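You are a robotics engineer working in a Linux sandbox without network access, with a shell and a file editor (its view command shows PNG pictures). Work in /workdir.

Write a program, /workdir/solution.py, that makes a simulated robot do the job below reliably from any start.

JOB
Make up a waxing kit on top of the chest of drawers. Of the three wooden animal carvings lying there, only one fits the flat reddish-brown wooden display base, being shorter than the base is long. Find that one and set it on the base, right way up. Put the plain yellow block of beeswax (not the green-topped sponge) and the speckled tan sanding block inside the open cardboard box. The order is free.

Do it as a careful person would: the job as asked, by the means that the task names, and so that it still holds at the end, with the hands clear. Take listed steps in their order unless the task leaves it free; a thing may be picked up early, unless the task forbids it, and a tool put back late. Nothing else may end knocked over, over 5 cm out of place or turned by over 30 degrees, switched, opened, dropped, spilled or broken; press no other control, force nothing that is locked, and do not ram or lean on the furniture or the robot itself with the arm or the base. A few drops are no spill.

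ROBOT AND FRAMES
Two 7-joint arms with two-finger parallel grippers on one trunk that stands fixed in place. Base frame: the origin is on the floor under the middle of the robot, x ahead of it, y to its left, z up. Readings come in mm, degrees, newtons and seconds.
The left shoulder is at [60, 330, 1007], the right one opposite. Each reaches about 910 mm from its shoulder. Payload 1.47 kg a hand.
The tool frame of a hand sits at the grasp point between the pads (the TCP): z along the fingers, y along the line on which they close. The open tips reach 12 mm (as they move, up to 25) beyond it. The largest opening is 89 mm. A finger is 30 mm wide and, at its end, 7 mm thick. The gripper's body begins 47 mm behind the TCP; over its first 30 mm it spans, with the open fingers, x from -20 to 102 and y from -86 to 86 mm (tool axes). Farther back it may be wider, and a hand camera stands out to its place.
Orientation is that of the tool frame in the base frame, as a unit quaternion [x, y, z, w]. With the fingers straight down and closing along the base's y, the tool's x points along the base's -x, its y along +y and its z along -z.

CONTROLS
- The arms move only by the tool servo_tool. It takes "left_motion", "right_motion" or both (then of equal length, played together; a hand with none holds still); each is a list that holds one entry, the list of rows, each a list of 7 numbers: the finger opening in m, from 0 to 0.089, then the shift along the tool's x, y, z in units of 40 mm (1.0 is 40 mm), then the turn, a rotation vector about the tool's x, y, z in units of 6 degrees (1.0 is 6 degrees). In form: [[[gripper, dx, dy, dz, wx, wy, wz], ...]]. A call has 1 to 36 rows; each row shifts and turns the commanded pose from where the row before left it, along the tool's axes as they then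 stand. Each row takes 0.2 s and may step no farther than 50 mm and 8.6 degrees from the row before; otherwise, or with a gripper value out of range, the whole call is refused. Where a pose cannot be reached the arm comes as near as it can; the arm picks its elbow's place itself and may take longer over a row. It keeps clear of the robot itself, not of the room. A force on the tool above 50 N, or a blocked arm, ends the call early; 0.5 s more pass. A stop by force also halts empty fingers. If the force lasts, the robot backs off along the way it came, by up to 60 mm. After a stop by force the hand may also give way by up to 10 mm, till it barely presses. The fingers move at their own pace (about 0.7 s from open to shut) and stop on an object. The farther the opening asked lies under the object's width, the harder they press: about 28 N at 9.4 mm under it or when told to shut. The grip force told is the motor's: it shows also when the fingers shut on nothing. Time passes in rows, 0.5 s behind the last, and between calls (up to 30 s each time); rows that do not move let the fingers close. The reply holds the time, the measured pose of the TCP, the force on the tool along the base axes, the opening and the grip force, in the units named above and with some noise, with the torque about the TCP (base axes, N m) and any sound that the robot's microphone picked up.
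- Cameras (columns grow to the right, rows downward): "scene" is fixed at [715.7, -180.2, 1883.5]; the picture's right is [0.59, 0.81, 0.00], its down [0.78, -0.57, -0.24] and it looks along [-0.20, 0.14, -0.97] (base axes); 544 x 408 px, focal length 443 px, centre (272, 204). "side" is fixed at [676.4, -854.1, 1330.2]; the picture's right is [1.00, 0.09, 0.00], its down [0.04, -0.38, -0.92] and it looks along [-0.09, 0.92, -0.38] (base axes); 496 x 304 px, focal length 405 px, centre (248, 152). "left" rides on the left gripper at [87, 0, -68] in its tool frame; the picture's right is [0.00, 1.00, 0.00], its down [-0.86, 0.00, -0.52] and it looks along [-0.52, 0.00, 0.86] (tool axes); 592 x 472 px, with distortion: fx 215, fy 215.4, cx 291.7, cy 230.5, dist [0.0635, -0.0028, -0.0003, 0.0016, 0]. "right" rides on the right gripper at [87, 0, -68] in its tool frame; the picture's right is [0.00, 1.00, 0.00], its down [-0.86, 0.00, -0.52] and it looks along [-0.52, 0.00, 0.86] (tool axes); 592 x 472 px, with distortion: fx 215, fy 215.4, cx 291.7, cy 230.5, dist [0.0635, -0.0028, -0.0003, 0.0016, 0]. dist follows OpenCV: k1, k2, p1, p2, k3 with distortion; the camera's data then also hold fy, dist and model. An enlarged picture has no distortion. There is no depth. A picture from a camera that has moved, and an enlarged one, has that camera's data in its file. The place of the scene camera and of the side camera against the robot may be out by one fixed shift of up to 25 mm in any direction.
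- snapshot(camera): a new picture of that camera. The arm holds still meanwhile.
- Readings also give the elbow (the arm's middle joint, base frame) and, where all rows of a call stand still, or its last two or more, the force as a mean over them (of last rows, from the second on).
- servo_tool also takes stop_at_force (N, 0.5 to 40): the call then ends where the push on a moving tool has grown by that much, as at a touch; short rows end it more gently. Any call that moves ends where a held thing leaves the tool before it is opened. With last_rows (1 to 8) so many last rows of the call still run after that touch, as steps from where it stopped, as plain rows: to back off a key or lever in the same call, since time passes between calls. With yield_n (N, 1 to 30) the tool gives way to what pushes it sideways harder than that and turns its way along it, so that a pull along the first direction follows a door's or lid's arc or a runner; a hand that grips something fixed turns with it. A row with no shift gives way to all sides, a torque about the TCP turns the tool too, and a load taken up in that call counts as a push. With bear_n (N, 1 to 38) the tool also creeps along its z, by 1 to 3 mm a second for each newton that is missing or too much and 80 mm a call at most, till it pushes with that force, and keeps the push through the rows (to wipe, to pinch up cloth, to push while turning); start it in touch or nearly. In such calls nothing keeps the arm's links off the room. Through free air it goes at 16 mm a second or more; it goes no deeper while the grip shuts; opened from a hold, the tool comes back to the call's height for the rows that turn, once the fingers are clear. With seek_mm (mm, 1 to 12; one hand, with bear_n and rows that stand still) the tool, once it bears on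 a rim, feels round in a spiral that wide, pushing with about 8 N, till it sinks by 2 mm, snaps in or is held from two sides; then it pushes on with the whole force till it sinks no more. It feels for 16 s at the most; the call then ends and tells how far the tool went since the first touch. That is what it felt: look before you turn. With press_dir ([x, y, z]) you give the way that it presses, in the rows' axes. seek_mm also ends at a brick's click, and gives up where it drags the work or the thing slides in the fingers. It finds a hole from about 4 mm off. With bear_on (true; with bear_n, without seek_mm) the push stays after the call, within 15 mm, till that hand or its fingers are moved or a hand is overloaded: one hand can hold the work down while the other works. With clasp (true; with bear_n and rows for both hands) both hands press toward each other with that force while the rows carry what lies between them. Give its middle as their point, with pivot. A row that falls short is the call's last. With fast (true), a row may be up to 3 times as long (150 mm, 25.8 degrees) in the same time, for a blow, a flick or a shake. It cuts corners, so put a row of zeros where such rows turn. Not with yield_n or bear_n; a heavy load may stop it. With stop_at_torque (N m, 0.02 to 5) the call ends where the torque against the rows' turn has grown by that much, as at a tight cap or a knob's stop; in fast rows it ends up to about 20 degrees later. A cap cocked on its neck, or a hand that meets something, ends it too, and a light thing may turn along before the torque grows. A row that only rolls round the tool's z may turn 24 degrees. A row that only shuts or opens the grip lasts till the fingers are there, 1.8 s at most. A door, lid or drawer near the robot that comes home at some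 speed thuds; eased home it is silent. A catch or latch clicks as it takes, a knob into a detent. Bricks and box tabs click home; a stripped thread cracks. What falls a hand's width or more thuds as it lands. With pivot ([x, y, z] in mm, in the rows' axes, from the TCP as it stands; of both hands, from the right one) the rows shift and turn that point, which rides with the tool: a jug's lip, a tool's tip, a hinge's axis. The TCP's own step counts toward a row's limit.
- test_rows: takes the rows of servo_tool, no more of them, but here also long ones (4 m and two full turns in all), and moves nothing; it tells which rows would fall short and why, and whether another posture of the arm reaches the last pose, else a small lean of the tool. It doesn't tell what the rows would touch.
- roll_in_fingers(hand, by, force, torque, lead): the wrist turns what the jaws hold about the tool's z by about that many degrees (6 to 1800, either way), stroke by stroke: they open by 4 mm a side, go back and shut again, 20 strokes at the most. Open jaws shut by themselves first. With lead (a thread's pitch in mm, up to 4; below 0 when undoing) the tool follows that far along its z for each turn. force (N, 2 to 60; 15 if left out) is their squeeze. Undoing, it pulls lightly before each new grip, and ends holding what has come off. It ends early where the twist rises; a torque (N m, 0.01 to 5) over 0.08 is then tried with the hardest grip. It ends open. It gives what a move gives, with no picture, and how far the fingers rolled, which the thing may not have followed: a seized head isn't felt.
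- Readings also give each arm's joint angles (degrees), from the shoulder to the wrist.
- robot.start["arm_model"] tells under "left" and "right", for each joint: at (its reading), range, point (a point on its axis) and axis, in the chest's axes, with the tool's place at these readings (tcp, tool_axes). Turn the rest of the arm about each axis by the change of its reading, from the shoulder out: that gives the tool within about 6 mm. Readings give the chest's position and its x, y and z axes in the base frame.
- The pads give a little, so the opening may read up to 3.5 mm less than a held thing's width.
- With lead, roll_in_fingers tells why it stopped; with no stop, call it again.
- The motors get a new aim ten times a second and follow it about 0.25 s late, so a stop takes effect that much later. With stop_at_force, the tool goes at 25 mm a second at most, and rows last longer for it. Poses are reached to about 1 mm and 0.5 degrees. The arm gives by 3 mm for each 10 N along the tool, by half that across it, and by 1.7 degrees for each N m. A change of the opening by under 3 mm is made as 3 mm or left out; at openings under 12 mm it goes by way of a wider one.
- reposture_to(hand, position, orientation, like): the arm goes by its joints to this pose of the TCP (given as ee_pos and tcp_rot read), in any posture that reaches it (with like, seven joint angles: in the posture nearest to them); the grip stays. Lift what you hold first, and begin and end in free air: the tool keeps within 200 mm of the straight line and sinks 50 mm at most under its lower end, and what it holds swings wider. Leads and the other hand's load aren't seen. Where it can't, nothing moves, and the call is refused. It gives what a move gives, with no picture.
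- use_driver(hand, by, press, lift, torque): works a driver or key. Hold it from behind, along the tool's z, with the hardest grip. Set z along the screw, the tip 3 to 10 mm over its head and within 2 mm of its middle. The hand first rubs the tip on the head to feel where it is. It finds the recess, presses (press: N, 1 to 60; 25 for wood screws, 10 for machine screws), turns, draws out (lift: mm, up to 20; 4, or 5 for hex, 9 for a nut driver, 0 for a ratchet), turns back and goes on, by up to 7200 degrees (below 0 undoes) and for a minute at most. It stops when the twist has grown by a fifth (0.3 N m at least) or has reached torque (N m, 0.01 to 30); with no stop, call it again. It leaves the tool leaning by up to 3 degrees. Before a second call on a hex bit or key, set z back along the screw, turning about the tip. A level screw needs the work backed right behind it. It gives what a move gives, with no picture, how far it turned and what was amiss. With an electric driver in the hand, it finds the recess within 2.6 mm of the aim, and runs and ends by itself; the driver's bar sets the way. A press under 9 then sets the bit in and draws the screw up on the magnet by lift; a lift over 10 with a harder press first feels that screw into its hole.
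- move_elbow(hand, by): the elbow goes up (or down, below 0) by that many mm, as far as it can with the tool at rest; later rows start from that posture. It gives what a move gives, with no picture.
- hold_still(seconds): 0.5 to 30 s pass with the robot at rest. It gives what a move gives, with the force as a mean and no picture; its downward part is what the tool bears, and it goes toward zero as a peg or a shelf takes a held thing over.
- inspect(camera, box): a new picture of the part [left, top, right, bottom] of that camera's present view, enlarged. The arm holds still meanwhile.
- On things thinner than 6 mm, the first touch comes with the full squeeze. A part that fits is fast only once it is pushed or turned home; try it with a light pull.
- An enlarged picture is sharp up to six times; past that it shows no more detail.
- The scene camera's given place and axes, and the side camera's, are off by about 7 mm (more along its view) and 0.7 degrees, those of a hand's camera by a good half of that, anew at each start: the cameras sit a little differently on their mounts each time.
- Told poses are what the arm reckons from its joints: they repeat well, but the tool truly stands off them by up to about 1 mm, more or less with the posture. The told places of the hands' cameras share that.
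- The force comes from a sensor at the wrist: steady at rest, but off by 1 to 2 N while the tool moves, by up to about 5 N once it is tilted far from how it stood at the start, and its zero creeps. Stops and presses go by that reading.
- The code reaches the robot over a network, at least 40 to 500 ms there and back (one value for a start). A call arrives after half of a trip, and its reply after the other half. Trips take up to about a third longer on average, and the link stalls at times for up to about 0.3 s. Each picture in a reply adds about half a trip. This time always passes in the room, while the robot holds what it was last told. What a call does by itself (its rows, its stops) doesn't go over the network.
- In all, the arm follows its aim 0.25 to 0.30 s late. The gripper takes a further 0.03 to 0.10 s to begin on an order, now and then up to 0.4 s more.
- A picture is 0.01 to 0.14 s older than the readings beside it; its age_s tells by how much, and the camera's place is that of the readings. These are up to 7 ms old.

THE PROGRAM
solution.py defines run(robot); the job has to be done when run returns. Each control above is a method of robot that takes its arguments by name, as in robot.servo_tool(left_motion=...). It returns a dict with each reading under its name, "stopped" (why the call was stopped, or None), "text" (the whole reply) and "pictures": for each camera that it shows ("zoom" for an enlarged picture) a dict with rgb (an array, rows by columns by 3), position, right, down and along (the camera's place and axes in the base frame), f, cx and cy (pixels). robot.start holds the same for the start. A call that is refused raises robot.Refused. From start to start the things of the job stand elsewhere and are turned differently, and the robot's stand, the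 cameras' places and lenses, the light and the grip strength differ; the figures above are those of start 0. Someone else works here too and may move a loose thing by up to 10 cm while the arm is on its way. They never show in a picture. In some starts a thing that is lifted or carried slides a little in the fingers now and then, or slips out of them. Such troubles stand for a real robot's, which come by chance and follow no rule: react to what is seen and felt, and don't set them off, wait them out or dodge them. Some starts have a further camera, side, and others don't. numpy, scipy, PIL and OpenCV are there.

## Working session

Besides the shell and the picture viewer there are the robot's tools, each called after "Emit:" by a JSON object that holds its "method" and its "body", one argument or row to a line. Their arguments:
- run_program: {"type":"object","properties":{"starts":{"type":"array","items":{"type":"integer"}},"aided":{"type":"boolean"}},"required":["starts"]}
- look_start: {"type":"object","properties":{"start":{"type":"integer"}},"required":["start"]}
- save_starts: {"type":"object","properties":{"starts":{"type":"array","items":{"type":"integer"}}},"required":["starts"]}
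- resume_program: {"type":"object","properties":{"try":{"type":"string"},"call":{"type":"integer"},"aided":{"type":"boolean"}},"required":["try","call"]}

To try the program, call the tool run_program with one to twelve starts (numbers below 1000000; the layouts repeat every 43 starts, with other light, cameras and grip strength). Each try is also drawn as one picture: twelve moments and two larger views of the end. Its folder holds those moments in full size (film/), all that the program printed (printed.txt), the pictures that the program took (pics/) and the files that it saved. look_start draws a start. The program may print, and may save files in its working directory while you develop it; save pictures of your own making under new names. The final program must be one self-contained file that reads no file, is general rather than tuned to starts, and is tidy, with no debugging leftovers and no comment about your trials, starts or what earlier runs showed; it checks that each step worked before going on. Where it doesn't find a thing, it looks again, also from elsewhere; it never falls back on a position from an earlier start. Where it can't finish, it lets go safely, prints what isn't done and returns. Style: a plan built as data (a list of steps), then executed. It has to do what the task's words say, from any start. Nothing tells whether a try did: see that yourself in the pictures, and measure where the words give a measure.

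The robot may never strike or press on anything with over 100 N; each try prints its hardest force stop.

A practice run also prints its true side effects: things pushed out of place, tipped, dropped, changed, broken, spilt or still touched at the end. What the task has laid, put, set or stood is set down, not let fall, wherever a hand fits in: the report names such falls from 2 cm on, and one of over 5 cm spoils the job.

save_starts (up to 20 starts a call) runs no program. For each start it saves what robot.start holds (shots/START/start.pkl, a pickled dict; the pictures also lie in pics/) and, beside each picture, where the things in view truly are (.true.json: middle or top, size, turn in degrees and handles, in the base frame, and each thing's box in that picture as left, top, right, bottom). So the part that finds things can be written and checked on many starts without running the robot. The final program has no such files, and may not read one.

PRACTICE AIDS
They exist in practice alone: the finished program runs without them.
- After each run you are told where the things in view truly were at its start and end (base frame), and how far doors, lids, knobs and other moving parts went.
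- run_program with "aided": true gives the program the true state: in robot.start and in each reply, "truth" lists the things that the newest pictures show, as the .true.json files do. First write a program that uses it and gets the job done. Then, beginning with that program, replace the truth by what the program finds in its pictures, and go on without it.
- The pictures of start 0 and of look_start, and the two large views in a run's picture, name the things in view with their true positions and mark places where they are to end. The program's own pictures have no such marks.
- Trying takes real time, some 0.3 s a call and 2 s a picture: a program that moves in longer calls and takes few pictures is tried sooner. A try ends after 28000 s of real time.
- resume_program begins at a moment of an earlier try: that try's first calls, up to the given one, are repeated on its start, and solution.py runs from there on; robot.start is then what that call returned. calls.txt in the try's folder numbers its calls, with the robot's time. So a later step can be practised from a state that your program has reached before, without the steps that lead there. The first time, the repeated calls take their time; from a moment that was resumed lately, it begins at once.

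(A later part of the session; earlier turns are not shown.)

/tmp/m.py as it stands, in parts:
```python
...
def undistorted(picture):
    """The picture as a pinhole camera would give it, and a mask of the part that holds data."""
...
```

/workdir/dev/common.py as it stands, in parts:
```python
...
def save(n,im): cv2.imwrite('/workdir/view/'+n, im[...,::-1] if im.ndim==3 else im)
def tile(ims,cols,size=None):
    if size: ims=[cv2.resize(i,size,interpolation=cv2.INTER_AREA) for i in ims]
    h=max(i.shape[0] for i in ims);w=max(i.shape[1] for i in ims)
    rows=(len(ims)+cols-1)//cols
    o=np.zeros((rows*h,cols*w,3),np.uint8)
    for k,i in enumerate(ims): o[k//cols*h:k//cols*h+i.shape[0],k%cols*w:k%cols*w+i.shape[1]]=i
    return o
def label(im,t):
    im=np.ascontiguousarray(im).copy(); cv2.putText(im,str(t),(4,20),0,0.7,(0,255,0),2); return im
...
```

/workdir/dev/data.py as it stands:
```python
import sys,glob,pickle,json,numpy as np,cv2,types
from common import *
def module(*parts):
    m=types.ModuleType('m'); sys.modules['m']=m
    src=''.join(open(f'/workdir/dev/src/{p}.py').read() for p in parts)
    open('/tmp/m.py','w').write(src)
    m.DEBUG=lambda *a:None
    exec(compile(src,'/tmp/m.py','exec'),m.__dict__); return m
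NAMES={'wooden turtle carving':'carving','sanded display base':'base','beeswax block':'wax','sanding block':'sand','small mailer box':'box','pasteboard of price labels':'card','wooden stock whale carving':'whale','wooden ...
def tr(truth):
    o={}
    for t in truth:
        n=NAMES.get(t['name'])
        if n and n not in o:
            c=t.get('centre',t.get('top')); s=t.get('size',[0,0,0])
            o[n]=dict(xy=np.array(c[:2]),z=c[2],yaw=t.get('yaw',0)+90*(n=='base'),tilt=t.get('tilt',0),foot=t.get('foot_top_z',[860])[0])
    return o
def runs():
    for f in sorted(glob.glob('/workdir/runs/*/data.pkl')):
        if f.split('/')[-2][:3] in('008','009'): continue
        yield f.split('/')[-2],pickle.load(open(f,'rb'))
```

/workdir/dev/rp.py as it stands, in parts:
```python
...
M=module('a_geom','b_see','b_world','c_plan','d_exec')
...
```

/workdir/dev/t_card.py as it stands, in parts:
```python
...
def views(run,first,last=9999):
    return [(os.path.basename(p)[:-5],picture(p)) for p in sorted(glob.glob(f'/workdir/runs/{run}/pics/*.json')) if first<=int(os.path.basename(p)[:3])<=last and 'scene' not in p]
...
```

```bash
cd /workdir/dev; cat src/b_world.py src/a_geom.py
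```

```text
# ---------------------------------------------------------------- what lies where

class World:
    """The top and the things on it, as last seen."""

    def __init__(self, top=None, things=()):
        self.top, self.things = top, dict(things)
        self.top_points = np.zeros((0, 2))
        self.fallen = set()                    # what has slipped from a hand and not been set down since

    def __getitem__(self, name):
        if name not in self.things:
            raise Trouble(f'the {WORDS[name]} was not found')
        return self.things[name]

    def present(self, *names):
        return [self.things[name] for name in names if name in self.things]

    def others(self, *names):
        return [thing for name, thing in self.things.items() if name not in names]

    def overhang(self, thing, at):
        """How far a thing at these poses sticks out over each of the top's four edges."""
        points = apply(np.linalg.inv(self.top.at), thing.foot(at))[..., :2]
        return (np.concatenate([points, -points], -1) - np.tile(self.top.size[:2], 2) / 2).max(-2)

    def carries(self, name, other, inset=0.0):
        pair = self.present(name, other)
        return len(pair) == 2 and pair[0].holds(pair[1], inset)

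    def in_box(self, name):
        return name in BLOCKS and self.carries('box', name)

    def sure_of(self, name):
        """Whether a thing has been seen since a hand last let go of it."""
        return name in self.things and np.isfinite(self[name].doubt)

    def packed(self, name):
        return self.in_box(name) and self.sure_of(name)

    def mounted(self):
        return self.carries('base', 'carving', inset=26) and self.sure_of('carving') and 'carving' not in self.fallen

    def missing(self):
        return [name for name in WORDS if name not in self.things]

    def loose_blocks(self):
        return [block.name for block in self.present(*BLOCKS) if not self.in_box(block.name)]

    def note(self, thing):
        """Keep a thing's new pose, resting on what is under it; what it carries goes along."""
        riders = {'box': BLOCKS, 'base': ('carving',)}.get(thing.name, ())
        for rider in self.present(*riders):
            if self.carries(thing.name, rider.name):
                self.things[rider.name] = replace(rider, at=thing.at @ np.linalg.inv(self[thing.name].at) @ rider.at)
        self.things[thing.name] = thing
        on_base = thing.name == 'carving' and self.carries('base', 'carving')
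        height = SIZES['base'][2] if on_base else CARD if self.in_box(thing.name) else 0
        self.things[thing.name] = replace(thing, at=pose(*thing.xy, TOP + height, yaw_of(thing.at)))

    def taken(self, thing):
        """Whether another thing is known to stand at this thing's place. Anything may lie on the labels."""
        others = self.others(thing.name, 'labels')
        if thing.name == 'labels':
            return any(np.linalg.norm(thing.xy - other.xy) < 25 for other in others)
        return thing.name != 'box' and any(other.holds(thing) or thing.holds(other) for other in others
                                           if {thing.name, other.name} != {'base', 'carving'})

    # -- learning from pictures

    def extend_top(self, view):
        self.top_points = np.r_[self.top_points, view.top_points()]
        if len(self.top_points):
            self.top = rectangle('top', self.top_points, 0)

    def vantage(self, along, depth):
        """A place over the top, in quarters of its length and depth from its middle, and the way across it."""
        if self.top is None:
            raise Trouble('the chest of drawers was not found')
        across = self.top.at[:2, 1] * np.sign(self.top.at[:2, 1] @ self.top.xy)
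        offset = along * self.top.size[0] * across[::-1] * (-1, 1) + depth * self.top.size[1] * across
        return self.top.xy + offset / 4, bearing(across)

    def take_in(self, views, sought=(), held=None):
        """Bring the things up to date with some views. Returns the names of those that were seen."""
        seen = set()
        rounds = [(('box',), self.fits_on_top), (BLOCKS, self.fits_in_box),
                  (('labels', 'base', *BLOCKS), self.fits_on_top), (('carving',), self.fits_of_carving)]
        for names, fits_of in rounds:
            fits = [(replace(thing, doubt=view.doubt(thing)), score) for view in views
                    for name in names if name != held and name not in seen
                    for thing, score in fits_of(view, name, name in sought)]
            for thing, _ in sorted(fits, key=lambda fit: fit[0].doubt / 60 - fit[1]):
                if thing.name not in seen and (fits_of == self.fits_in_box or not self.taken(thing)):
                    seen.add(thing.name)
                    self.update(thing, thing.name in sought)
        return seen

    def update(self, thing, sought):
        """Go by a new fit, unless an earlier and better one agrees with it."""
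        for known in self.present(thing.name):
            if thing.name != 'carving' and abs(wrap(yaw_of(thing.at) - yaw_of(known.at))) > 90:
                thing = replace(thing, at=thing.at @ pose(yaw=180), leans=np.roll(thing.leans, 2))
            if not sought and thing.doubt > known.doubt and not moved(known, thing):
                return
        self.note(thing)

    def fits_on_top(self, view, name, sought):
        """Fits of a thing of known shape, where it was and, if need be, anywhere else in view."""
        free = view.free_of([] if name == 'box' else self.present('box'))
        fits, known = [], self.things.get(name)
        if known:
            if not sought and (view.doubt(known) > 7 or view.shows(known, free) < 0.7):
                return []
            fits = [fit for fit in [view.refine(known, free)] if fit[1] > (0.5 if sought else 0.7)]
            if not sought and (fits or name not in BLOCKS):
                return fits
        along, across = (spaced(side / 2 + 15, 5) for side in self.top.size[:2])
        places = apply(self.top.at, np.transpose(grid(along, across, [0])))[:, :2]
        places = places[np.linalg.norm(places - view.camera[:2, 3], axis=1) < view.camera[2, 3] - TOP]
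        length, width, height = SIZES[name]
        stances = [(SIZES[name], 0.7)]
        if name in BLOCKS:                     # a block may also stand on its side or on its end
            stances += [((length, height, width), 0.85), ((width, height, length), 0.85)]
        for size, least in stances:
            found = [view.refine(guess, free) for guess in view.search(Thing(name, pose(), size), places, free)]
            fits += [fit for fit in found if fit[1] > least]
            if fits or not sought:
                break
        return fits

    def fits_in_box(self, view, name, sought):
        """The fit of a block on the box's floor or on the other block, if the camera looks in."""
        if 'box' not in self.things or view.doubt(self['box']) > 3.5:
            return []
        box, block = self['box'], Thing(name, pose(), SIZES[name])
        along, across, turn = grid(spaced(81, 3), spaced(36, 3), np.arange(0, 180, 5))
        poses = pose(along, across, CARD, turn)
        poses = poses[(np.abs(block.foot(poses)[..., :2]) < np.array(box.size[:2]) / 2 + 3).all((1, 2))]
        for height in (0, 27) if sought else (0,):
            at, score = view.trace(block.rims(0)[1], box.at @ pose(z=height) @ poses, AGAINST_CARD[name])
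            if score > (0.6 if sought else 0.75):
                return [(replace(block, at=at), score)]
        return []

    def fits_of_carving(self, view, name, sought):
        """Carvings that are clearly shorter than the base; failing that, the known one's outline."""
        known = self.things.get(name)
        if known and not sought:
            return []
        fits, around = [], self.present('box', 'base', *BLOCKS)
        for blob in view.blobs(self.top, around):
            carving = view.as_carving(blob)
            if carving and max(carving.size[:2]) < SIZES['base'][0] - 15 and self.top.holds(carving):
                closer = view.doubt(carving) < (known.doubt * known.holds(carving) if self.sure_of(name) else 7)
                alike = known and np.allclose((*carving.size, carving.waist), (*known.size, known.waist), atol=16)
                if alike or closer and view.free_of(around)[grown(blob, 2)].all():
                    fits.append((carving, 1.0))
        if fits or not known:
            return fits

        def traced(at, reach, step, turns):
            x, y, yaw = grid(spaced(reach, step), spaced(reach, step), turns)
            return view.trace(known.shape, at @ pose(x, y, 0, yaw), AGAINST_WOOD, glints=4)

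        for guess, least in ((known.at, 0.54), (traced(known.at, 108, 6, spaced(180, 12))[0], 0.62)):
            at, score = traced(guess, 18, 1.5, np.r_[spaced(18, 2), 180 + spaced(18, 2)])
            if score > least:
                fits.append((replace(known, at=at), score))
        return fits

    def map_all(self, views):
        """Find the things of the job, and take whatever else stands on the top as obstacles."""
        self.things = {name: thing for name, thing in self.things.items() if thing.name != 'obstacle'}
        self.take_in(views, self.missing())
        found = []
        for view in views:
            for blob in view.blobs(self.top, self.others('labels')):
                thing = view.as_obstacle(blob)
                if thing and self.top.holds(thing, inset=10):
                    whole = view.seen[grown(blob, 2)].all()
                    found.append(replace(thing, doubt=view.doubt(thing) * (1 if whole else 3)))
        for count, thing in enumerate(sorted(found, key=lambda thing: thing.doubt)):
            if not any(other.holds(thing, inset=-8) or thing.holds(other) for other in self.others()):
                self.things[count] = thing


def moved(before, after):
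    """Whether two sightings of a thing differ by more than they may be off."""
    distance, angle = apart(before.at, after.at)
    return max(distance, angle) > 6 + min(before.doubt + after.doubt, 12)
"""Make up a waxing kit on the chest of drawers.

The carving that fits goes on the display base; the beeswax and the sanding block go on the
floor of the box. Where the box stands too far off for a hand to reach down into it, it is
drawn nearer by a flap and slid back to its place afterwards.

Lengths are in mm and angles in degrees. A pose is a 4 x 4 matrix in the base frame.
"""
from dataclasses import dataclass, field, replace
from functools import lru_cache, partial
from itertools import combinations, permutations, product
from typing import Callable

import cv2
import numpy as np
from scipy import ndimage, sparse
from scipy.sparse.csgraph import dijkstra
from scipy.spatial.transform import Rotation

TOP = 860.0                                    # height of the chest's top
SIZES = {'box': (216, 126, 74), 'labels': (110, 70, 1), 'base': (120, 85, 20),
         'wax': (80, 50, 25), 'sand': (110, 62, 30)}
CARVING_HEIGHT = 24.0
OBSTACLE_HEIGHT = 48.0
BLOCKS = ('sand', 'wax')
WORDS = {'wax': 'beeswax', 'sand': 'sanding block', 'base': 'display base', 'box': 'box', 'carving': 'short carving'}
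CARD = 3.0                                     # thickness of the box's walls, floor and flaps
FLAPS = [(110, 77, 59, 63), (65, 82, 103.5, 61)] * 2   # hinge's distance and height, half width, length
FLAP_LEAN = 11.0                               # how far an open flap leans outward, give or take 3
SHOULDERS = {'left': np.array([60.0, 330.0, 1007.0]), 'right': np.array([60.0, -330.0, 1007.0])}
STRAIGHT_AHEAD = np.array([700.0, 0.0])        # where to look first if the fixed camera does not show the top
OPEN = 88.8                                    # widest opening of the fingers
FREE_HEIGHT = TOP + 225                        # a hand this high is clear of everything on the top
STANDOFF = 60.0                                # straight run along the fingers before a grasp
PARKED = (330.0, 300.0, 1230.0)                # where the left hand waits; the right one waits opposite
TRIES, ROUNDS = 10, 2                          # for each step, and for the plan as a whole
BUMPS = 2                                      # the work is given up when the arms have run into things this often
FINGERS_DOWN = np.diag([1.0, -1.0, -1.0, 1.0])


class Trouble(Exception):
    """A step did not go as planned."""


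class Slip(Trouble):
    """The load has left the fingers."""


class Bump(Trouble):
    """An arm has run into something."""


# ---------------------------------------------------------------- poses and solids

def pose(x=0.0, y=0.0, z=0.0, yaw=0.0, pitch=0.0, roll=0.0):
    """A pose from a place and angles; arrays of them give an array of poses."""
    values = np.stack(np.broadcast_arrays(x, y, z, yaw, pitch, roll), -1).astype(float)
    flat = values.reshape(-1, 6)
    out = np.tile(np.eye(4), (len(flat), 1, 1))
    out[:, :3, :3] = Rotation.from_euler('ZYX', flat[:, 3:], degrees=True).as_matrix()
    out[:, :3, 3] = flat[:, :3]
    return out.reshape(values.shape[:-1] + (4, 4))


def hand_pose(x, y, z, yaw, tilt, roll=0.0):
    """Fingers down with the camera's side toward yaw; tilt leans the fingertips that way."""
    return pose(x, y, z, yaw, -tilt, roll) @ FINGERS_DOWN


def apply(frame, points):
    return np.asarray(points, float) @ np.swapaxes(frame[..., :3, :3], -1, -2) + frame[..., None, :3, 3]


def wrap(angle, period=360.0):
    return (angle + period / 2) % period - period / 2


def bearing(vector):
    return np.degrees(np.arctan2(vector[..., 1], vector[..., 0]))


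def yaw_of(frame):
    return bearing(frame[..., :3, 0])


def apart(a, b):
    """Distance and angle between two poses."""
    turn = Rotation.from_matrix(a[:3, :3].T @ b[:3, :3]).magnitude()
    return np.linalg.norm(a[:3, 3] - b[:3, 3]), np.degrees(turn)


def between(a, b, step, turn):
    """Evenly spaced poses after a up to b, at most step and turn apart."""
    distance, angle = apart(a, b)
    count = max(1, int(np.ceil(max(distance / step, angle / turn))))
    share = np.arange(1, count + 1)[:, None] / count
    axis = Rotation.from_matrix(a[:3, :3].T @ b[:3, :3]).as_rotvec()
    out = np.tile(np.eye(4), (count, 1, 1))
    out[:, :3, :3] = a[:3, :3] @ Rotation.from_rotvec(axis * share).as_matrix()
    out[:, :3, 3] = a[:3, 3] + (b[:3, 3] - a[:3, 3]) * share
    return out


def backed_off(tool, by=STANDOFF):
    return tool @ pose(z=-by)


def poised(tool):
    """The pose from which a load is lowered: back along the fingers, and only a little higher."""
    return backed_off(tool, 32 / -tool[2, 2])


def corners(half):
    return np.array(list(product((-1, 1), repeat=len(half)))) * np.asarray(half, float)


def grid(*axes):
    """All combinations of the values on the axes, as one flat array for each axis."""
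    return [axis.ravel() for axis in np.meshgrid(*axes, indexing='ij')]


def spaced(reach, step):
    return np.arange(-(reach // step), reach // step + 1) * step


def dotted(line, step):
    """Points along a broken line."""
    line = np.asarray(line, float)
    return np.concatenate([np.linspace(a, b, int(np.linalg.norm(b - a) / step) + 2)
                           for a, b in zip(line, line[1:])])


@lru_cache(None)
def edge_lines(half):
    points, ahead = [], []
    for a, b in combinations(corners(half), 2):
        length = np.linalg.norm(b - a)
        if np.count_nonzero(b - a) == 1 and length > 12:
            on_edge = a + (b - a) / length * np.linspace(4, length - 4, int(length / 6))[:, None]
            points.append(on_edge)
            ahead.append(on_edge + (b - a) / length)
    return np.array([np.concatenate(points), np.concatenate(ahead)])


def clearance(points, solids):
    """Least distance from the points to the solids, each a pose and three half sizes."""
    points = points.reshape(-1, 3)
    least = np.inf
    for frame, half in solids:
        out = np.abs((points - frame[:3, 3]) @ frame[:3, :3]) - half
        least = min(least, (np.linalg.norm(np.maximum(out, 0), axis=1) + np.minimum(out.max(1), 0)).min())
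    return least


def gap(a, size_a, b, size_b):
    """Gap between two rectangles on the top (below 0: overlap); a and b may be arrays of poses."""
    offset = b[..., :2, 3] - a[..., :2, 3]
    sides = [frame[..., :2, k] * size[k] / 2 for frame, size in ((a, size_a), (b, size_b)) for k in (0, 1)]
    widest = -np.inf
    for axis in (frame[..., :2, k] for frame in (a, b) for k in (0, 1)):
        span = sum(np.abs((side * axis).sum(-1)) for side in sides)
        widest = np.maximum(widest, np.abs((offset * axis).sum(-1)) - span)
    return widest


@dataclass
class Thing:
    """Something on the top. Its pose is at the middle of its foot, x along its length."""
    name: str
    at: np.ndarray
    size: tuple
    leans: np.ndarray = field(default_factory=lambda: np.full(4, FLAP_LEAN))   # of a box's flaps
    waist: float = 0.0                         # width of a carving's body
    grip_at: float = 0.0                       # where along a carving its body is widest
    shape: np.ndarray = None                   # a carving's outline, in its own frame
    doubt: float = np.inf                      # how far off its pose may be

    @property
    def xy(self):
        return self.at[:2, 3]

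    def holds(self, other, inset=0.0):
        """Whether the middle of another thing lies over this one, at least inset from its edges."""
        return gap(self.at, self.size, other.at, (0, 0)) < -inset

    def flap(self, k):
        """Pose of a flap's hinge in the box's frame: x outward, z up along the flap."""
        return pose(yaw=90 * k) @ pose(FLAPS[k][0], 0, FLAPS[k][1], pitch=self.leans[k])

    def solids(self):
        half = np.array(self.size) / 2
        if self.name != 'box':
            return [(self.at @ pose(z=half[2]), half)]
        parts = []
        for k, (_, _, width, length) in enumerate(FLAPS):
            wall = pose(yaw=90 * k) @ pose(half[k % 2] - CARD / 2, 0, half[2])
            parts += [(wall, (CARD / 2, half[1 - k % 2], half[2])),
                      (self.flap(k) @ pose(z=length / 2), (CARD / 2, width, length / 2))]
        return [(self.at @ part, np.array(half)) for part, half in parts]

    def outline(self):
        """Points along the edges of its foot, in its own frame."""
        ring = corners(np.array(self.size[:2]) / 2)[[0, 1, 3, 2, 0]]
        return dotted(np.c_[ring, np.zeros(5)], 8)

    def foot(self, at):
        """The corners of its foot at these poses."""
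        return apply(at, np.c_[corners(np.array(self.size[:2]) / 2), np.zeros(4)])

    def parts(self):
        """The corners of its convex parts."""
        whole = apply(self.at @ pose(z=self.size[2] / 2), corners(np.array(self.size) / 2))
        return [whole] + [apply(frame, corners(half)) for frame, half in self.solids()[1:]]

    def hull(self):
        """Points that span it closely: a carving's outline, else its corners."""
        return self.parts()[0] if self.shape is None else apply(self.at, self.shape)

    def rims(self, outward):
        """Matching points round its foot and round its upper edge, set outward by so much."""
        foot, upper = [], []
        for k in range(4):
            along = np.linspace(-0.85, 0.85, 9 if k % 2 else 6) * self.size[1 - k % 2] / 2
            edge = np.c_[np.full_like(along, outward), along, 0 * along]
            side = pose(yaw=90 * k) @ pose(x=self.size[k % 2] / 2)
            foot.append(apply(side, edge))
            upper.append(apply(self.flap(k) @ pose(z=FLAPS[k][3]) if self.name == 'box'
                               else side @ pose(z=self.size[2]), edge))
        return np.array([np.concatenate(foot), np.concatenate(upper)])

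    def edge_points(self):
        """Points on all its edges and, for each, a point a little farther along that edge."""
        lines = [apply(frame, edge_lines(tuple(half))) for frame, half in self.solids()]
        return np.concatenate(lines, axis=1)


# ---------------------------------------------------------------- the hand's shape and reach

def fingertip(opening):
    """How far the fingertips reach beyond the TCP."""
    return np.sqrt(55 ** 2 - (opening / 2 - 9) ** 2) - 29.9


@lru_cache(None)
def hand_points(opening):
    """Points on the edges of fingers, knuckles, body, wrist, camera and plug, in the tool frame."""
    pad, tip = opening / 2, fingertip(opening)
    bend = np.arcsin((pad - 9) / 55) + np.radians(27)
    knuckle = (6.5, 35 + 56.4 * np.sin(bend), 56.4 * np.cos(bend) - 90.9)
    fourfold = [[(15, pad, tip), (15, pad + 7, tip), (15, pad + 7, tip - 9), (13, pad + 17, tip - 46)],
                [(7, pad + 15, tip - 12), (7, pad + 31, tip - 57), knuckle, (6.5, 45, -95)],
                [(25, 0, -48), (25, 40, -48), (38, 35, -155), (35, 35, -280)],
                [(20, 52, -60), (20, 52, -170)]]
    twofold = [[(76, 12, -82), (95, 12, -68), (110, 12, -88), (91, 12, -101), (37, 12, -125)],
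               [(-32, 17, -86), (-56, 17, -86), (-56, 17, -123)]]
    points = [dotted(line, 7) * (x, y, 1) for line in fourfold for x in (1, -1) for y in (1, -1)]
    points += [dotted(line, 7) * (1, y, 1) for line in twofold for y in (1, 0, -1)]
    return np.concatenate(points)


def slack(hand, tool):
    """How much farther the arm could stretch at these poses; below 0 they are out of reach."""
    axis = tool[..., :3, 2]
    to_shoulder = SHOULDERS[hand] - (tool[..., :3, 3] - 247 * axis)
    along = (to_shoulder * axis).sum(-1)
    across = np.linalg.norm(to_shoulder - along[..., None] * axis, axis=-1)
    wrist_room = (150 - np.abs(wrist_turn(hand, tool))) * 3
    return np.minimum(649 - np.hypot(along, across - 76), wrist_room)


def outward(hand, xy):
    return bearing(xy - SHOULDERS[hand][:2])


def wrist_turn(hand, tool):
    return wrap(yaw_of(tool) - outward(hand, tool[..., :2, 3]))


def nearer_hand(xy):
    return min(SHOULDERS, key=lambda hand: np.linalg.norm(xy - SHOULDERS[hand][:2]))


def within_reach(hand, tool, spare=15.0):
    """The pose, leaned outward and then drawn in as far as the arm needs to reach it."""
    tool, way = tool.copy(), pose(yaw=outward(hand, tool[:2, 3]))
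    lean = (way @ pose(pitch=-2) @ way.T)[:3, :3]
    for _ in range(60):
        if slack(hand, tool) > spare:
            break
        if tool[:3, 2] @ way[:3, 0] < 0.7:
            tool[:3, :3] = lean @ tool[:3, :3]
        else:
            tool[:3, 3] -= 5 * way[:3, 0]
    return tool


def posture(model, chest, tool):
    """Joint angles for a pose, with the elbow up and the arm as little twisted as can be."""
    rest, limits = np.array(model['at']), np.array(model['range'])
    origins, axes = np.array(model['point']) + chest, np.array(model['axis'], float)
    axes /= np.linalg.norm(axes, axis=1, keepdims=True)
    tool_at_rest = np.eye(4)
    tool_at_rest[:3, :3], tool_at_rest[:3, 3] = np.array(model['tool_axes']).T, model['tcp'] + chest
    heading = bearing(backed_off(tool, 200)[:3, 3] - origins[0])
    sense = np.sign(axes[0, 2])
    plain = np.array([sense * heading, 30, 0, 80, 0, 60, -sense * wrap(yaw_of(tool) - heading)])
    joints = plain.copy()
    for _ in range(60):
        chain, links = np.eye(4), []
        for origin, axis, angle in zip(origins, axes, np.radians(joints - rest)):
            links.append((apply(chain, [origin])[0], chain[:3, :3] @ axis))
            turn = np.eye(4)
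            turn[:3, :3] = Rotation.from_rotvec(axis * angle).as_matrix()
            turn[:3, 3] = origin - turn[:3, :3] @ origin
            chain = chain @ turn
        now = chain @ tool_at_rest
        error = np.r_[tool[:3, 3] - now[:3, 3], 200 * Rotation.from_matrix(tool[:3, :3] @ now[:3, :3].T).as_rotvec()]
        jacobian = np.array([np.r_[np.cross(axis, now[:3, 3] - origin), 200 * axis] for origin, axis in links]).T
        inverse = jacobian.T @ np.linalg.inv(jacobian @ jacobian.T + 50 * np.eye(6))
        untwist = np.radians(plain - joints) * (0, 0, 0.3, 0, 0.1, 0, 0)
        change = np.degrees(inverse @ (error - jacobian @ untwist) + untwist)
        joints = np.clip(joints + change / max(1, np.abs(change).max() / 15), limits[:, 0] + 3, limits[:, 1] - 3)
    return joints
```

```bash
cd /workdir/dev; cat dry.py rebuild.py t_card.py common.py build.sh; cat /workdir/runs/032_start6241/printed.txt; cat /workdir/runs/032_start5720/printed.txt
```

```text
from data import *
import time,io,contextlib,multiprocessing as mp
M=module('a_geom','b_see','b_world','c_plan','d_exec')
def layout(i):
    T=truth(i); T.update({k:v for k,v in (truth(i+43) if i+43<60 else {}).items() if k not in T}); t=tr(T.values())
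    if 'card' in t: card=M.pose(*t['card']['xy'],860,t['card']['yaw'])
    elif not any('price label' in k for k in T):
        v=M.View(load(i)['pictures']['scene']); pl=np.c_[tuple(M.grid(np.arange(550,700,4),np.arange(-300,100,4)))]
        f=max((v.refine(g,v.seen) for g in v.search(M.Thing('labels',M.pose(),M.SIZES['labels']),pl,v.seen)),key=lambda f:f[1])[0]
        card=M.pose(588 if f.xy[0]<605 else 638,f.xy[1],860)
    else:
        off={'dolphin':(-16,-25),'turtle':(-16,25),'shark':(16,-25),'whale':(16,25)}
        n=next(n for n in off if n+' price label' in T); l=T[n+' price label']; card=M.pose(*l['centre'][:2],860,l['yaw']+90)@M.pose(-off[n][0],-off[n][1])
    th={n:M.Thing(n,M.pose(*o['xy'],860,o['yaw']),M.SIZES[n],doubt=2.) for n,o in t.items() if n in M.SIZES}
    th['labels']=M.Thing('labels',card@M.pose(yaw=90),M.SIZES['labels'],doubt=2.)
    th['carving']=M.Thing('carving',M.pose(*t['carving']['xy'],860,t['carving']['yaw'])@M.pose(2.5),(80,79,24),waist=46.,grip_at=-6.,doubt=2.)
    for k,(x,y,a,s) in enumerate(((42,390,0,(158,90,48)),(275,370,0,(160,80,48)),(160,510,90,(120,80,48)))): th[k]=M.Thing('obstacle',card@M.pose(x,y,0,a),s)
    tops=[]
    if abs(M.yaw_of(card))<5: tops=[M.Thing('top',M.pose(card[0,3]+161,y,860,90),(1006,503,0)) for y in(134,84,34,-16,-66)]
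    else: tops=[M.Thing('top',card@M.pose(161,y,0,90),(1006,503,0)) for y in(230,200,170,140,110,80,50)]
    for top in tops:
        if all(top.holds(x,15) for x in th.values()) and top.holds(th['box'],60): break
    return top,th
class FakeArm(M.Arm):
    def __init__(s,job,hand): s.job,s.hand,s.order,s.load,s.parked,s.width=job,hand,M.OPEN,None,False,M.OPEN; s.at=M.hand_pose(350,150*(1 if hand=='left' else -1),1200,0,0)
    def move(s,tools,step=30,turn=6,touch=None,within=8):
        if M.slack(s.hand,np.array(tools)).min()<-8: raise M.Trouble('out of reach')
        s.parked=False; path=[s.at]
        for t in tools: path+=list(M.between(path[-1],t,10,4))
        j=s.job; sl=M.slack(s.hand,np.array(path)).min(); j.slack=min(j.slack,sl)
        skip=[s.load.name] if s.load else []
        W=j.world.without(*skip,j.target); c=M.clearance(M.apply(np.array(path),M.hand_points(round(s.load.grasp.width if s.load else s.order))),W.solids())
        if c<j.clear[0]: j.clear=(c,j.ctx)
        s.at=path[-1]; return False
    def grip(s,o): s.order=min(o,M.OPEN); s.width=s.order or s.job.expect; return s.width
    def draw_in(s): pass
    def swing_to(s,t): s.at=t; s.parked=False; s.width=s.order=M.OPEN
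class Dry(M.Job):
    def __init__(s,i,seed):
        s.arms={h:FakeArm(s,h) for h in M.SHOULDERS}; s.world=M.Planner(*layout(i)); s.home=None; s.mounting_tries=0; s.bumps=0; s.missed=set(); s.slack=1e9; s.clear=(1e9,''); s.log=[]; s.target=None; s.ctx=''
        s.rng=np.random.default_rng([i,seed]); s.todo={n for n in('carving','wax','sand') if seed%4 and s.rng.random()<.6}
        W=s.world; N=s.rng.normal; W.top=M.replace(W.top,at=W.top.at@M.pose(N(0,5),N(0,2),0,N(0,.3))); s.err={}
        for k,t in list(W.things.items()):
            if t.name=='obstacle': W.things[k]=M.replace(t,at=t.at@M.pose(N(0,4),N(0,4),0,N(0,10)),size=(t.size[0]+N(0,6),t.size[1]+N(0,6),48))
    def survey(s): pass
    def observe(s,arm,*names):
        W=s.world; n=names[0]
        if n in s.todo and arm.at[2,3]<1060:
            s.todo.discard(n); t=W[n]
            for _ in range(100):
                a=s.rng.uniform(0,6.3); r=s.rng.uniform(40,100); at=M.pose(*(t.xy+r*np.array([np.cos(a),np.sin(a)])),860,M.yaw_of(t.at)+s.rng.uniform(-25,25))
                if W.overhang(t,at).max()<0 and all(M.gap(at,t.size,o.at,o.size)>(20 if o.name=='box' else 8) for o in W.others(n)): W.things[n]=M.replace(t,at=at); s.log.append('~'+n); break
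        for m in names:
            if m in W.things:
                e=M.pose(*s.rng.normal(0,1.3,2),0,s.rng.normal(0,.5)); W.things[m]=M.replace(W[m],at=W[m].at@np.linalg.inv(s.err.get(m,np.eye(4)))@e,doubt=2.); s.err[m]=e
        return True
    def take(s,name,grasp):
        s.expect=grasp.width; s.target=name; s.ctx=name; a=super().take(name,grasp)
        s.log.append(f'{name}:{grasp.hand[0]}'); return a
    def shift(s,*a): s.log.append('shift'); super().shift(*a)
    def slide_box(s,way): a=s.world['box'].xy; super().slide_box(way); s.log.append('%d'%np.linalg.norm(a-s.world['box'].xy))
def one(a):
    i,seed=a; t0=time.time(); j=Dry(i,seed); M.Job=lambda r:j; o=io.StringIO()
    with contextlib.redirect_stdout(o): M.run(None)
    L=o.getvalue().strip().split('\n'); tro={l.split(': ')[-1] for l in L[:-1] if 'not where' not in l}
    if 'Not' in L[-1]: pickle.dump((j.world.top.__dict__,{k:t.__dict__ for k,t in j.world.things.items()}),open(f'/tmp/fail_{i}_{seed}.pkl','wb'))
    W=j.world; turn=round(abs(float(M.wrap(M.yaw_of(W['carving'].at)-M.yaw_of(W['base'].at),180))))
    return ('Not' in L[-1] or bool(tro) or j.slack<-4 or j.clear[0]<-4), f"{i}/{seed} {'FAIL' if 'Not' in L[-1] else 'ok'} {' '.join(j.log[:22])} t{turn} sl{j.slack:.0f} cl{j.clear[0]:.0f}{j.clear[1]} {time.time()-t0:.0f}s {tro or ''}"
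if __name__=='__main__':
    jobs=[(i,s) for s in eval(sys.argv[2]) for i in eval(sys.argv[1])]; n=0
    with mp.Pool(2) as p:
        for bad,l in p.imap(one,jobs):
            n+='FAIL' in l
            if bad or len(sys.argv)<4: print(l,flush=True)
    print(n,'failed of',len(jobs))
def draw(W,extra=(),txt=''):
    im=np.full((520,700,3),255,np.uint8); f=lambda P:np.c_[350-(P[:,1]-W.top.xy[1])*.55,260-(P[:,0]-W.top.xy[0]+50)*.55].astype(np.int32)
    for h,s in M.SHOULDERS.items():
        for r in(600,700,800): cv2.circle(im,tuple(f(s[None])[0].tolist()),int(r*.55),(220,220,220))
    for t,c in [(W.top,(0,0,0))]+[(t,{'wax':(220,180,0),'sand':(200,0,200),'box':(120,80,0),'base':(200,0,0),'carving':(0,150,0)}.get(t.name,(120,120,120))) for t in W.others()]+[(t,(0,0,255)) for t in extra]:
        cv2.polylines(im,[f(M.apply(t.at,t.outline()))],True,c,2 if c!=(0,0,255) else 1)
        if t.name=='carving': cv2.polylines(im,[f(M.apply(t.at,[(0,0,0),(50,0,0)]))],True,c,2)
    return label(im,txt)
from t_card import *
def rebuild(run,last):
    V=[(n,M.View(p)) for n,p in views(run,1,last)]; W=M.Planner()
    for n,v in V[:3]: W.extend_top(v)
    W.map_all([v for n,v in V[:3]])
    return W,V
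from rp import *
import json,os
from PIL import Image
def picture(p):
    j=json.load(open(p)); j={k:(np.array(v) if isinstance(v,list) else v) for k,v in j.items()}; j['rgb']=np.array(Image.open(p[:-5]+'.png').convert('RGB')); return j
def views(run,first,last=9999):
    return [(os.path.basename(p)[:-5],picture(p)) for p in sorted(glob.glob(f'/workdir/runs/{run}/pics/*.json')) if first<=int(os.path.basename(p)[:3])<=last and 'scene' not in p]
if __name__=='__main__':
    wax=M.Thing('wax',M.pose(569,-112,861,70),M.SIZES['wax']); ims=[]
    for n,p in views('022_start217',95,270):
        v=M.View(p); u=v.pixels(wax.at[:3,3]+(0,0,12))
        if not(40<u[0]<550 and 40<u[1]<400) or v.doubt(wax)>3.5: continue
        f,s=v.refine(wax,v.seen); face=v.smooth[v.cover([M.apply(wax.at,wax.rims(-8)[1])])]
        print(n,'doubt %.1f score %.2f col %.1f'%(v.doubt(wax),s,v.colour_fits(f,v.seen)),np.round(M.apart(f.at,wax.at),1),np.median(face,0).round(2))
        if n[:3] in('098','139','158') or v.doubt(wax)<1.3:
            c=lambda im:im[max(0,int(u[1])-110):int(u[1])+110,max(0,int(u[0])-130):int(u[0])+130]
            g=lambda a,k:np.dstack([np.clip(128+k*a,0,255).astype(np.uint8)]*3)
            ims+=[cv2.resize(c(x),(260,220)) for x in(M.undistorted(p)[0].astype(np.uint8),g(v.colour[...,0],300),g(v.colour[...,1],150),g(v.colour[...,2],100))]
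    save('g.png',tile(ims[:16],4))
import pickle, json, glob, numpy as np, cv2
def load(i): return pickle.load(open(f'/workdir/shots/{i}/start.pkl','rb'))
def truth(i):
    d={}
    for f in sorted(glob.glob(f'/workdir/shots/{i}/pics/*.true.json')):
        for t in json.load(open(f))['things']: d.setdefault(t['name'],t)
    return d
def save(n,im): cv2.imwrite('/workdir/view/'+n, im[...,::-1] if im.ndim==3 else im)
def tile(ims,cols,size=None):
    if size: ims=[cv2.resize(i,size,interpolation=cv2.INTER_AREA) for i in ims]
    h=max(i.shape[0] for i in ims);w=max(i.shape[1] for i in ims)
    rows=(len(ims)+cols-1)//cols
    o=np.zeros((rows*h,cols*w,3),np.uint8)
    for k,i in enumerate(ims): o[k//cols*h:k//cols*h+i.shape[0],k%cols*w:k%cols*w+i.shape[1]]=i
    return o
def label(im,t):
    im=np.ascontiguousarray(im).copy(); cv2.putText(im,str(t),(4,20),0,0.7,(0,255,0),2); return im
def scatter(sets,i,j,size=600):
    allp=np.concatenate([np.array(a)[:,[i,j]] for a,c in sets]); lo,hi=allp.min(0),allp.max(0)
    im=np.full((size,size,3),255,np.uint8); f=lambda p:(int(40+(p[0]-lo[0])/(hi[0]-lo[0])*(size-60)),int(size-30-(p[1]-lo[1])/(hi[1]-lo[1])*(size-60)))
    for k in range(6):
        q=lo+(hi-lo)*k/5; u=f(q); cv2.line(im,(u[0],0),(u[0],size),(220,)*3); cv2.line(im,(0,u[1]),(size,u[1]),(220,)*3)
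        cv2.putText(im,'%.2f'%q[0],(u[0]-20,size-8),0,.45,(0,0,0)); cv2.putText(im,'%.2f'%q[1],(0,u[1]),0,.45,(0,0,0))
    for a,c in sets:
        for p in np.array(a)[:,[i,j]]: cv2.circle(im,f(p),3,c,-1)
    return label(im,f'          x={i} y={j}')
cd /workdir/dev/src; cat a_geom.py b_see.py b_world.py c_plan.py d_exec.py z_log.py > /workdir/solution.py; python -m py_compile /workdir/solution.py && wc -l /workdir/solution.py
Trying to set the carving that fits on the display base: the short carving slipped out of the fingers.
Trying to set the carving that fits on the display base: the fingers closed to 0 mm on the short carving.
Trying to put the sanding block in the box: the beeswax slipped out of the fingers.
Trying to put the sanding block in the box: the sanding block slipped out of the fingers.
Trying to put the sanding block in the box: the fingers closed to 69 mm on the sanding block.
Trying to put the sanding block in the box: the fingers closed to 70 mm on the sanding block.
Trying to put the sanding block in the box: the fingers closed to 70 mm on the sanding block.
Trying to put the sanding block in the box: the fingers closed to 70 mm on the sanding block.
Trying to put the sanding block in the box: the fingers closed to 70 mm on the sanding block.
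Trying to put the sanding block in the box: the fingers closed to 70 mm on the sanding block.
Trying to put the sanding block in the box: the fingers closed to 70 mm on the sanding block.
Trying to put the sanding block in the box: the fingers closed to 71 mm on the sanding block.
Trying to put the beeswax in the box: the fingers closed to 70 mm on the sanding block.
Trying to put the beeswax in the box: the fingers closed to 70 mm on the sanding block.
Trying to put the beeswax in the box: the sanding block is not to be seen where it was.
Trying to put the beeswax in the box: the sanding block is not to be seen where it was.
Trying to put the beeswax in the box: the sanding block is not to be seen where it was.
Trying to put the beeswax in the box: the sanding block is not to be seen where it was.
Trying to put the beeswax in the box: the sanding block is not to be seen where it was.
Trying to put the beeswax in the box: the sanding block is not to be seen where it was.
Trying to put the beeswax in the box: the fingers closed to 71 mm on the sanding block.
Trying to put the beeswax in the box: the sanding block is not to be seen where it was.
Trying to put the sanding block in the box: the sanding block is not to be seen where it was.
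Trying to put the sanding block in the box: the sanding block is not to be seen where it was.
Trying to put the sanding block in the box: the sanding block is not to be seen where it was.
Trying to put the sanding block in the box: the sanding block is not to be seen where it was.
Trying to put the sanding block in the box: the sanding block is not to be seen where it was.
Trying to put the sanding block in the box: the sanding block is not to be seen where it was.
Trying to put the sanding block in the box: the sanding block is not to be seen where it was.
Trying to put the sanding block in the box: the sanding block is not to be seen where it was.
Trying to put the sanding block in the box: the sanding block is not to be seen where it was.
Trying to put the sanding block in the box: the sanding block is not to be seen where it was.
Trying to put the beeswax in the box: the sanding block is not to be seen where it was.
Trying to put the beeswax in the box: the sanding block is not to be seen where it was.
Trying to put the beeswax in the box: the sanding block is not to be seen where it was.
Trying to put the beeswax in the box: the sanding block is not to be seen where it was.
Trying to put the beeswax in the box: the sanding block is not to be seen where it was.
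Trying to put the beeswax in the box: the sanding block is not to be seen where it was.
Trying to put the beeswax in the box: the sanding block is not to be seen where it was.
Trying to put the beeswax in the box: the sanding block is not to be seen where it was.
Trying to put the beeswax in the box: the sanding block is not to be seen where it was.
Trying to put the beeswax in the box: the sanding block is not to be seen where it was.
The sanding block slipped from the hand and lies where it fell.
Not done: put the sanding block in the box; put the beeswax in the box.
Trying to put the sanding block in the box: the sanding block is not where it was.
Trying to put the sanding block in the box: no hand can take the sanding block and reach into the box with it.
Trying to put the sanding block in the box: no hand can take the sanding block and reach into the box with it.
Trying to put the sanding block in the box: no hand can take the sanding block and reach into the box with it.
Trying to put the sanding block in the box: no hand can take the sanding block and reach into the box with it.
Trying to put the sanding block in the box: no hand can take the sanding block and reach into the box with it.
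Trying to put the sanding block in the box: no hand can take the sanding block and reach into the box with it.
Trying to put the sanding block in the box: no hand can take the sanding block and reach into the box with it.
Trying to put the sanding block in the box: no hand can take the sanding block and reach into the box with it.
Trying to put the sanding block in the box: no hand can take the sanding block and reach into the box with it.
Trying to put the sanding block in the box: no hand can take the sanding block and reach into the box with it.
Trying to put the sanding block in the box: no hand can take the sanding block and reach into the box with it.
Trying to put the sanding block in the box: no hand can take the sanding block and reach into the box with it.
Trying to put the sanding block in the box: no hand can take the sanding block and reach into the box with it.
Trying to put the sanding block in the box: no hand can take the sanding block and reach into the box with it.
Trying to put the sanding block in the box: no hand can take the sanding block and reach into the box with it.
Trying to put the sanding block in the box: no hand can take the sanding block and reach into the box with it.
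Trying to put the sanding block in the box: no hand can take the sanding block and reach into the box with it.
Trying to put the sanding block in the box: no hand can take the sanding block and reach into the box with it.
Trying to put the sanding block in the box: no hand can take the sanding block and reach into the box with it.
Not done: put the sanding block in the box.
```

```bash
cd /workdir/dev; cat rp.py data.py; ls /workdir/runs/032_start6241/ ; ls /workdir/runs/032_start6241/pics | grep png | tr '\n' ' '; sed -n 270,330p /workdir/runs/032_start6241/calls.txt | cut -c1-150
```

```text
from data import *
import functools
M=module('a_geom','b_see','b_world','c_plan','d_exec')
@functools.lru_cache(4)
def rec(r):
    d=pickle.load(open(glob.glob(f'/workdir/runs/{r}*/data.pkl')[0] if '_' not in r else f'/workdir/runs/{r}/data.pkl','rb'))
    d['mounts']={h:M.camera_mount(d['start']['pictures'][h],d['start'][h+'_grip_width']) for h in('left','right')}; return d
def state(d,i):
    e=d['data'][i]; hid=M.hand_parts(e['at'],e['width']); W=None
    if 'before' in e: W=M.Planner(M.Thing(**e['top']),{k:M.Thing(**v) for k,v in e['before'].items()})
    if e['load']: hid+=[M.replace(W[e['load'][0]],at=e['at']@np.linalg.inv(e['load'][1])).hull()]
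    return e,W,M.View(e['pic'],e['at']@d['mounts'][e['hand']],hid)
def pic(e,v,W,txt=''):
    im=M.undistorted(e['pic'])[0].astype(np.uint8); im[~v.seen]=im[~v.seen]//2+np.uint8([0,0,60])
    for t in (W.others() if W else ()):
        P=M.apply(t.at,t.shape) if t.name=='carving' else t.edge_points()[0]
        for u in v.pixels(P[(P-v.camera[:3,3])@v.camera[:3,2]>5]): cv2.circle(im,(int(u[0]+.5),int(u[1]+.5)),0,(0,255,0),-1)
    return label(im,txt)
if __name__=='__main__':
    ims=[]
    for a in sys.argv[1:]:
        r,i=a.split(':'); e,W,v=state(rec(r),int(i))
        for n in e.get('sought',()):
            if n in M.LOOKS and n in W.things:
                free=v.free_of([] if n=='box' else W.present('box')); f,s=v.refine(W[n],free)
                face=v.smooth[v.cover([M.apply(f.at,f.rims(-4)[1])])&free]
                print(a,n,'shows %.2f score %.2f colour %.1f'%(v.shows(W[n],free),s,v.colour_fits(f,free)),np.median(face,0).round(2),M.apart(f.at,W[n].at))
        if W: print(a,e['sought'],W.take_in([v],e['sought'],e['load'] and e['load'][0]))
        ims.append(pic(e,v,W,a))
    save('g.png',tile(ims,min(3,len(ims))))
import sys,glob,pickle,json,numpy as np,cv2,types
from common import *
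def module(*parts):
    m=types.ModuleType('m'); sys.modules['m']=m
    src=''.join(open(f'/workdir/dev/src/{p}.py').read() for p in parts)
    open('/tmp/m.py','w').write(src)
    m.DEBUG=lambda *a:None
    exec(compile(src,'/tmp/m.py','exec'),m.__dict__); return m
NAMES={'wooden turtle carving':'carving','sanded display base':'base','beeswax block':'wax','sanding block':'sand','small mailer box':'box','pasteboard of price labels':'card','wooden stock whale carving':'whale','wooden reef shark carving':'shark','dish sponge':'sponge','wooden stock dolphin carving':'dolphin'}
def tr(truth):
    o={}
    for t in truth:
        n=NAMES.get(t['name'])
        if n and n not in o:
            c=t.get('centre',t.get('top')); s=t.get('size',[0,0,0])
            o[n]=dict(xy=np.array(c[:2]),z=c[2],yaw=t.get('yaw',0)+90*(n=='base'),tilt=t.get('tilt',0),foot=t.get('foot_top_z',[860])[0])
    return o
def runs():
    for f in sorted(glob.glob('/workdir/runs/*/data.pkl')):
        if f.split('/')[-2][:3] in('008','009'): continue
        yield f.split('/')[-2],pickle.load(open(f,'rb'))
calls.txt
film
film.png
pics
printed.txt
solution.py
000_left.png 000_right.png 000_scene.png 000_side.png 005_scene.png 008_right.png 013_left.png 018_right.png 023_left.png 027_left.png 031_left.png 045_left.png 048_left.png 053_left.png 065_left.png 069_left.png 072_left.png 076_left.png 084_left.png 096_left.png 101_right.png 104_right.png 108_right.png 111_right.png 127_right.png 131_right.png 141_right.png 145_right.png 149_left.png 155_right.png 170_right.png 173_right.png 185_right.png 188_right.png 199_right.png 204_left.png 207_left.png 210_left.png 214_left.png 225_right.png 229_left.png 232_left.png 236_left.png 247_right.png 251_left.png 254_left.png 257_left.png 268_right.png 273_left.png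 276_left.png 279_left.png 290_right.png 294_left.png 297_left.png 301_left.png 311_right.png 316_left.png 319_left.png 322_left.png 333_right.png 337_left.png 340_left.png 343_left.png 354_right.png 358_left.png 361_left.png 365_left.png 375_right.png 379_left.png 382_left.png 386_left.png 396_right.png 400_left.png 403_left.png 407_left.png 417_right.png 421_left.png 424_left.png 428_left.png 435_right.png 439_left.png 442_left.png 445_left.png 453_right.png 457_left.png 460_left.png 463_left.png 470_right.png 475_left.png 478_left.png 481_left.png 488_right.png 492_left.png 495_left.png 499_left.png 506_right.png 510_left.png 513_left.png 516_left.png 524_right.png 528_left.png 531_left.png 534_left.png 544_right.png 548_left.png 552_left.png 555_left.png 562_right.png 565_right.png 576_right.png 580_left.png 584_right.png 588_left.png 592_right.png 595_right.png 599_left.png 602_left.png 606_left.png 613_right.png 617_left.png 620_left.png 623_left.png 630_right.png 634_left.png 638_left.png 641_left.png 648_right.png 652_left.png 655_left.png 658_left.png 665_right.png 670_left.png 673_left.png 676_left.png 683_right.png 687_left.png 690_left.png 693_left.png 700_right.png 705_left.png 708_left.png 711_left.png 718_right.png 722_left.png 725_left.png 728_left.png 735_right.png 740_left.png 743_left.png 746_left.png 753_right.png 757_left.png 760_left.png 763_left.png 770_right.png 775_left.png 778_left.png 781_left.png 788_right.png 792_left.png 795_left.png 798_left.png 805_right.png 809_left.png 812_left.png 816_left.png 823_right.png 827_left.png 830_left.png 833_left.png 840_right.png 844_left.png 847_left.png 850_left.png 858_right.png 862_left.png 865_left.png 868_left.png 875_right.png 879_left.png 882_left.png 885_left.png 892_right.png 896_left.png 900_left.png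 903_left.png 910_right.png 914_left.png 917_left.png 920_left.png 927_right.png 931_left.png 934_left.png 937_left.png 944_left.png 948_right.png 270 579.5 s hold_still
271 580.0 s snapshot
272 581.9 s reposture_to
273 583.3 s hold_still
274 583.7 s snapshot
275 591.5 s servo_tool
276 592.9 s hold_still
277 593.4 s snapshot
278 597.5 s servo_tool
279 599.4 s servo_tool
280 601.2 s servo_tool
281 603.2 s servo_tool
282 605.3 s servo_tool
283 606.7 s servo_tool
284 609.9 s reposture_to
285 612.9 s reposture_to
286 614.4 s hold_still
287 614.8 s snapshot
288 619.3 s reposture_to
289 621.7 s reposture_to
290 623.1 s hold_still
291 623.5 s snapshot
292 626.0 s reposture_to
293 627.5 s hold_still
294 627.9 s snapshot
295 636.2 s servo_tool
296 637.7 s hold_still
297 638.1 s snapshot
298 642.2 s servo_tool
299 644.2 s servo_tool
300 646.0 s servo_tool
301 647.9 s servo_tool
302 649.9 s servo_tool
303 651.2 s servo_tool
304 654.4 s reposture_to
305 656.8 s reposture_to
306 658.2 s hold_still
307 658.6 s snapshot
308 662.4 s reposture_to
309 665.5 s reposture_to
310 667.0 s hold_still
311 667.4 s snapshot
312 669.3 s reposture_to
313 670.7 s hold_still
314 671.1 s snapshot
315 679.0 s servo_tool
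316 680.4 s hold_still
317 680.8 s snapshot
318 685.0 s servo_tool
319 687.1 s servo_tool
320 688.9 s servo_tool
321 690.9 s servo_tool
322 693.0 s servo_tool
323 694.3 s servo_tool
324 698.3 s reposture_to
325 700.9 s reposture_to
326 702.3 s hold_still
327 702.8 s snapshot
328 706.6 s reposture_to
329 709.0 s reposture_to
330 710.5 s hold_still
```

```bash
cd /workdir/dev; cat > /tmp/v1.py <<'E'
import sys; sys.path.insert(0,'/workdir/dev')
from t_card import *
ims=[]
for n,p in views('032_start6241',254,333):
    if n[:3] in('254','257','268','276','279','290','297','301','311'):
        ims.append(label(M.undistorted(p)[0].astype(np.uint8),n))
save('g.png',tile(ims,3))
E
python /tmp/v1.py; sed -n 236,270p /workdir/runs/032_start6241/calls.txt | tr '\n' ';'
```

```text
236 503.7 s hold_still;237 504.1 s snapshot;238 508.3 s servo_tool;239 510.1 s servo_tool;240 511.5 s servo_tool;241 513.7 s servo_tool;242 516.0 s servo_tool;243 517.3 s servo_tool;244 520.6 s reposture_to;245 523.7 s reposture_to;246 525.2 s hold_still;247 525.6 s snapshot;248 530.2 s reposture_to;249 532.6 s reposture_to;250 534.0 s hold_still;251 534.4 s snapshot;252 537.1 s reposture_to;253 538.5 s hold_still;254 538.9 s snapshot;255 547.2 s servo_tool;256 548.6 s hold_still;257 549.1 s snapshot;258 553.3 s servo_tool;259 555.3 s servo_tool;260 557.1 s servo_tool;261 559.4 s servo_tool;262 562.1 s servo_tool;263 564.3 s servo_tool;264 567.5 s reposture_to;265 569.9 s reposture_to;266 571.3 s hold_still;267 571.7 s snapshot;268 575.6 s reposture_to;269 578.0 s reposture_to;270 579.5 s hold_still;
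```

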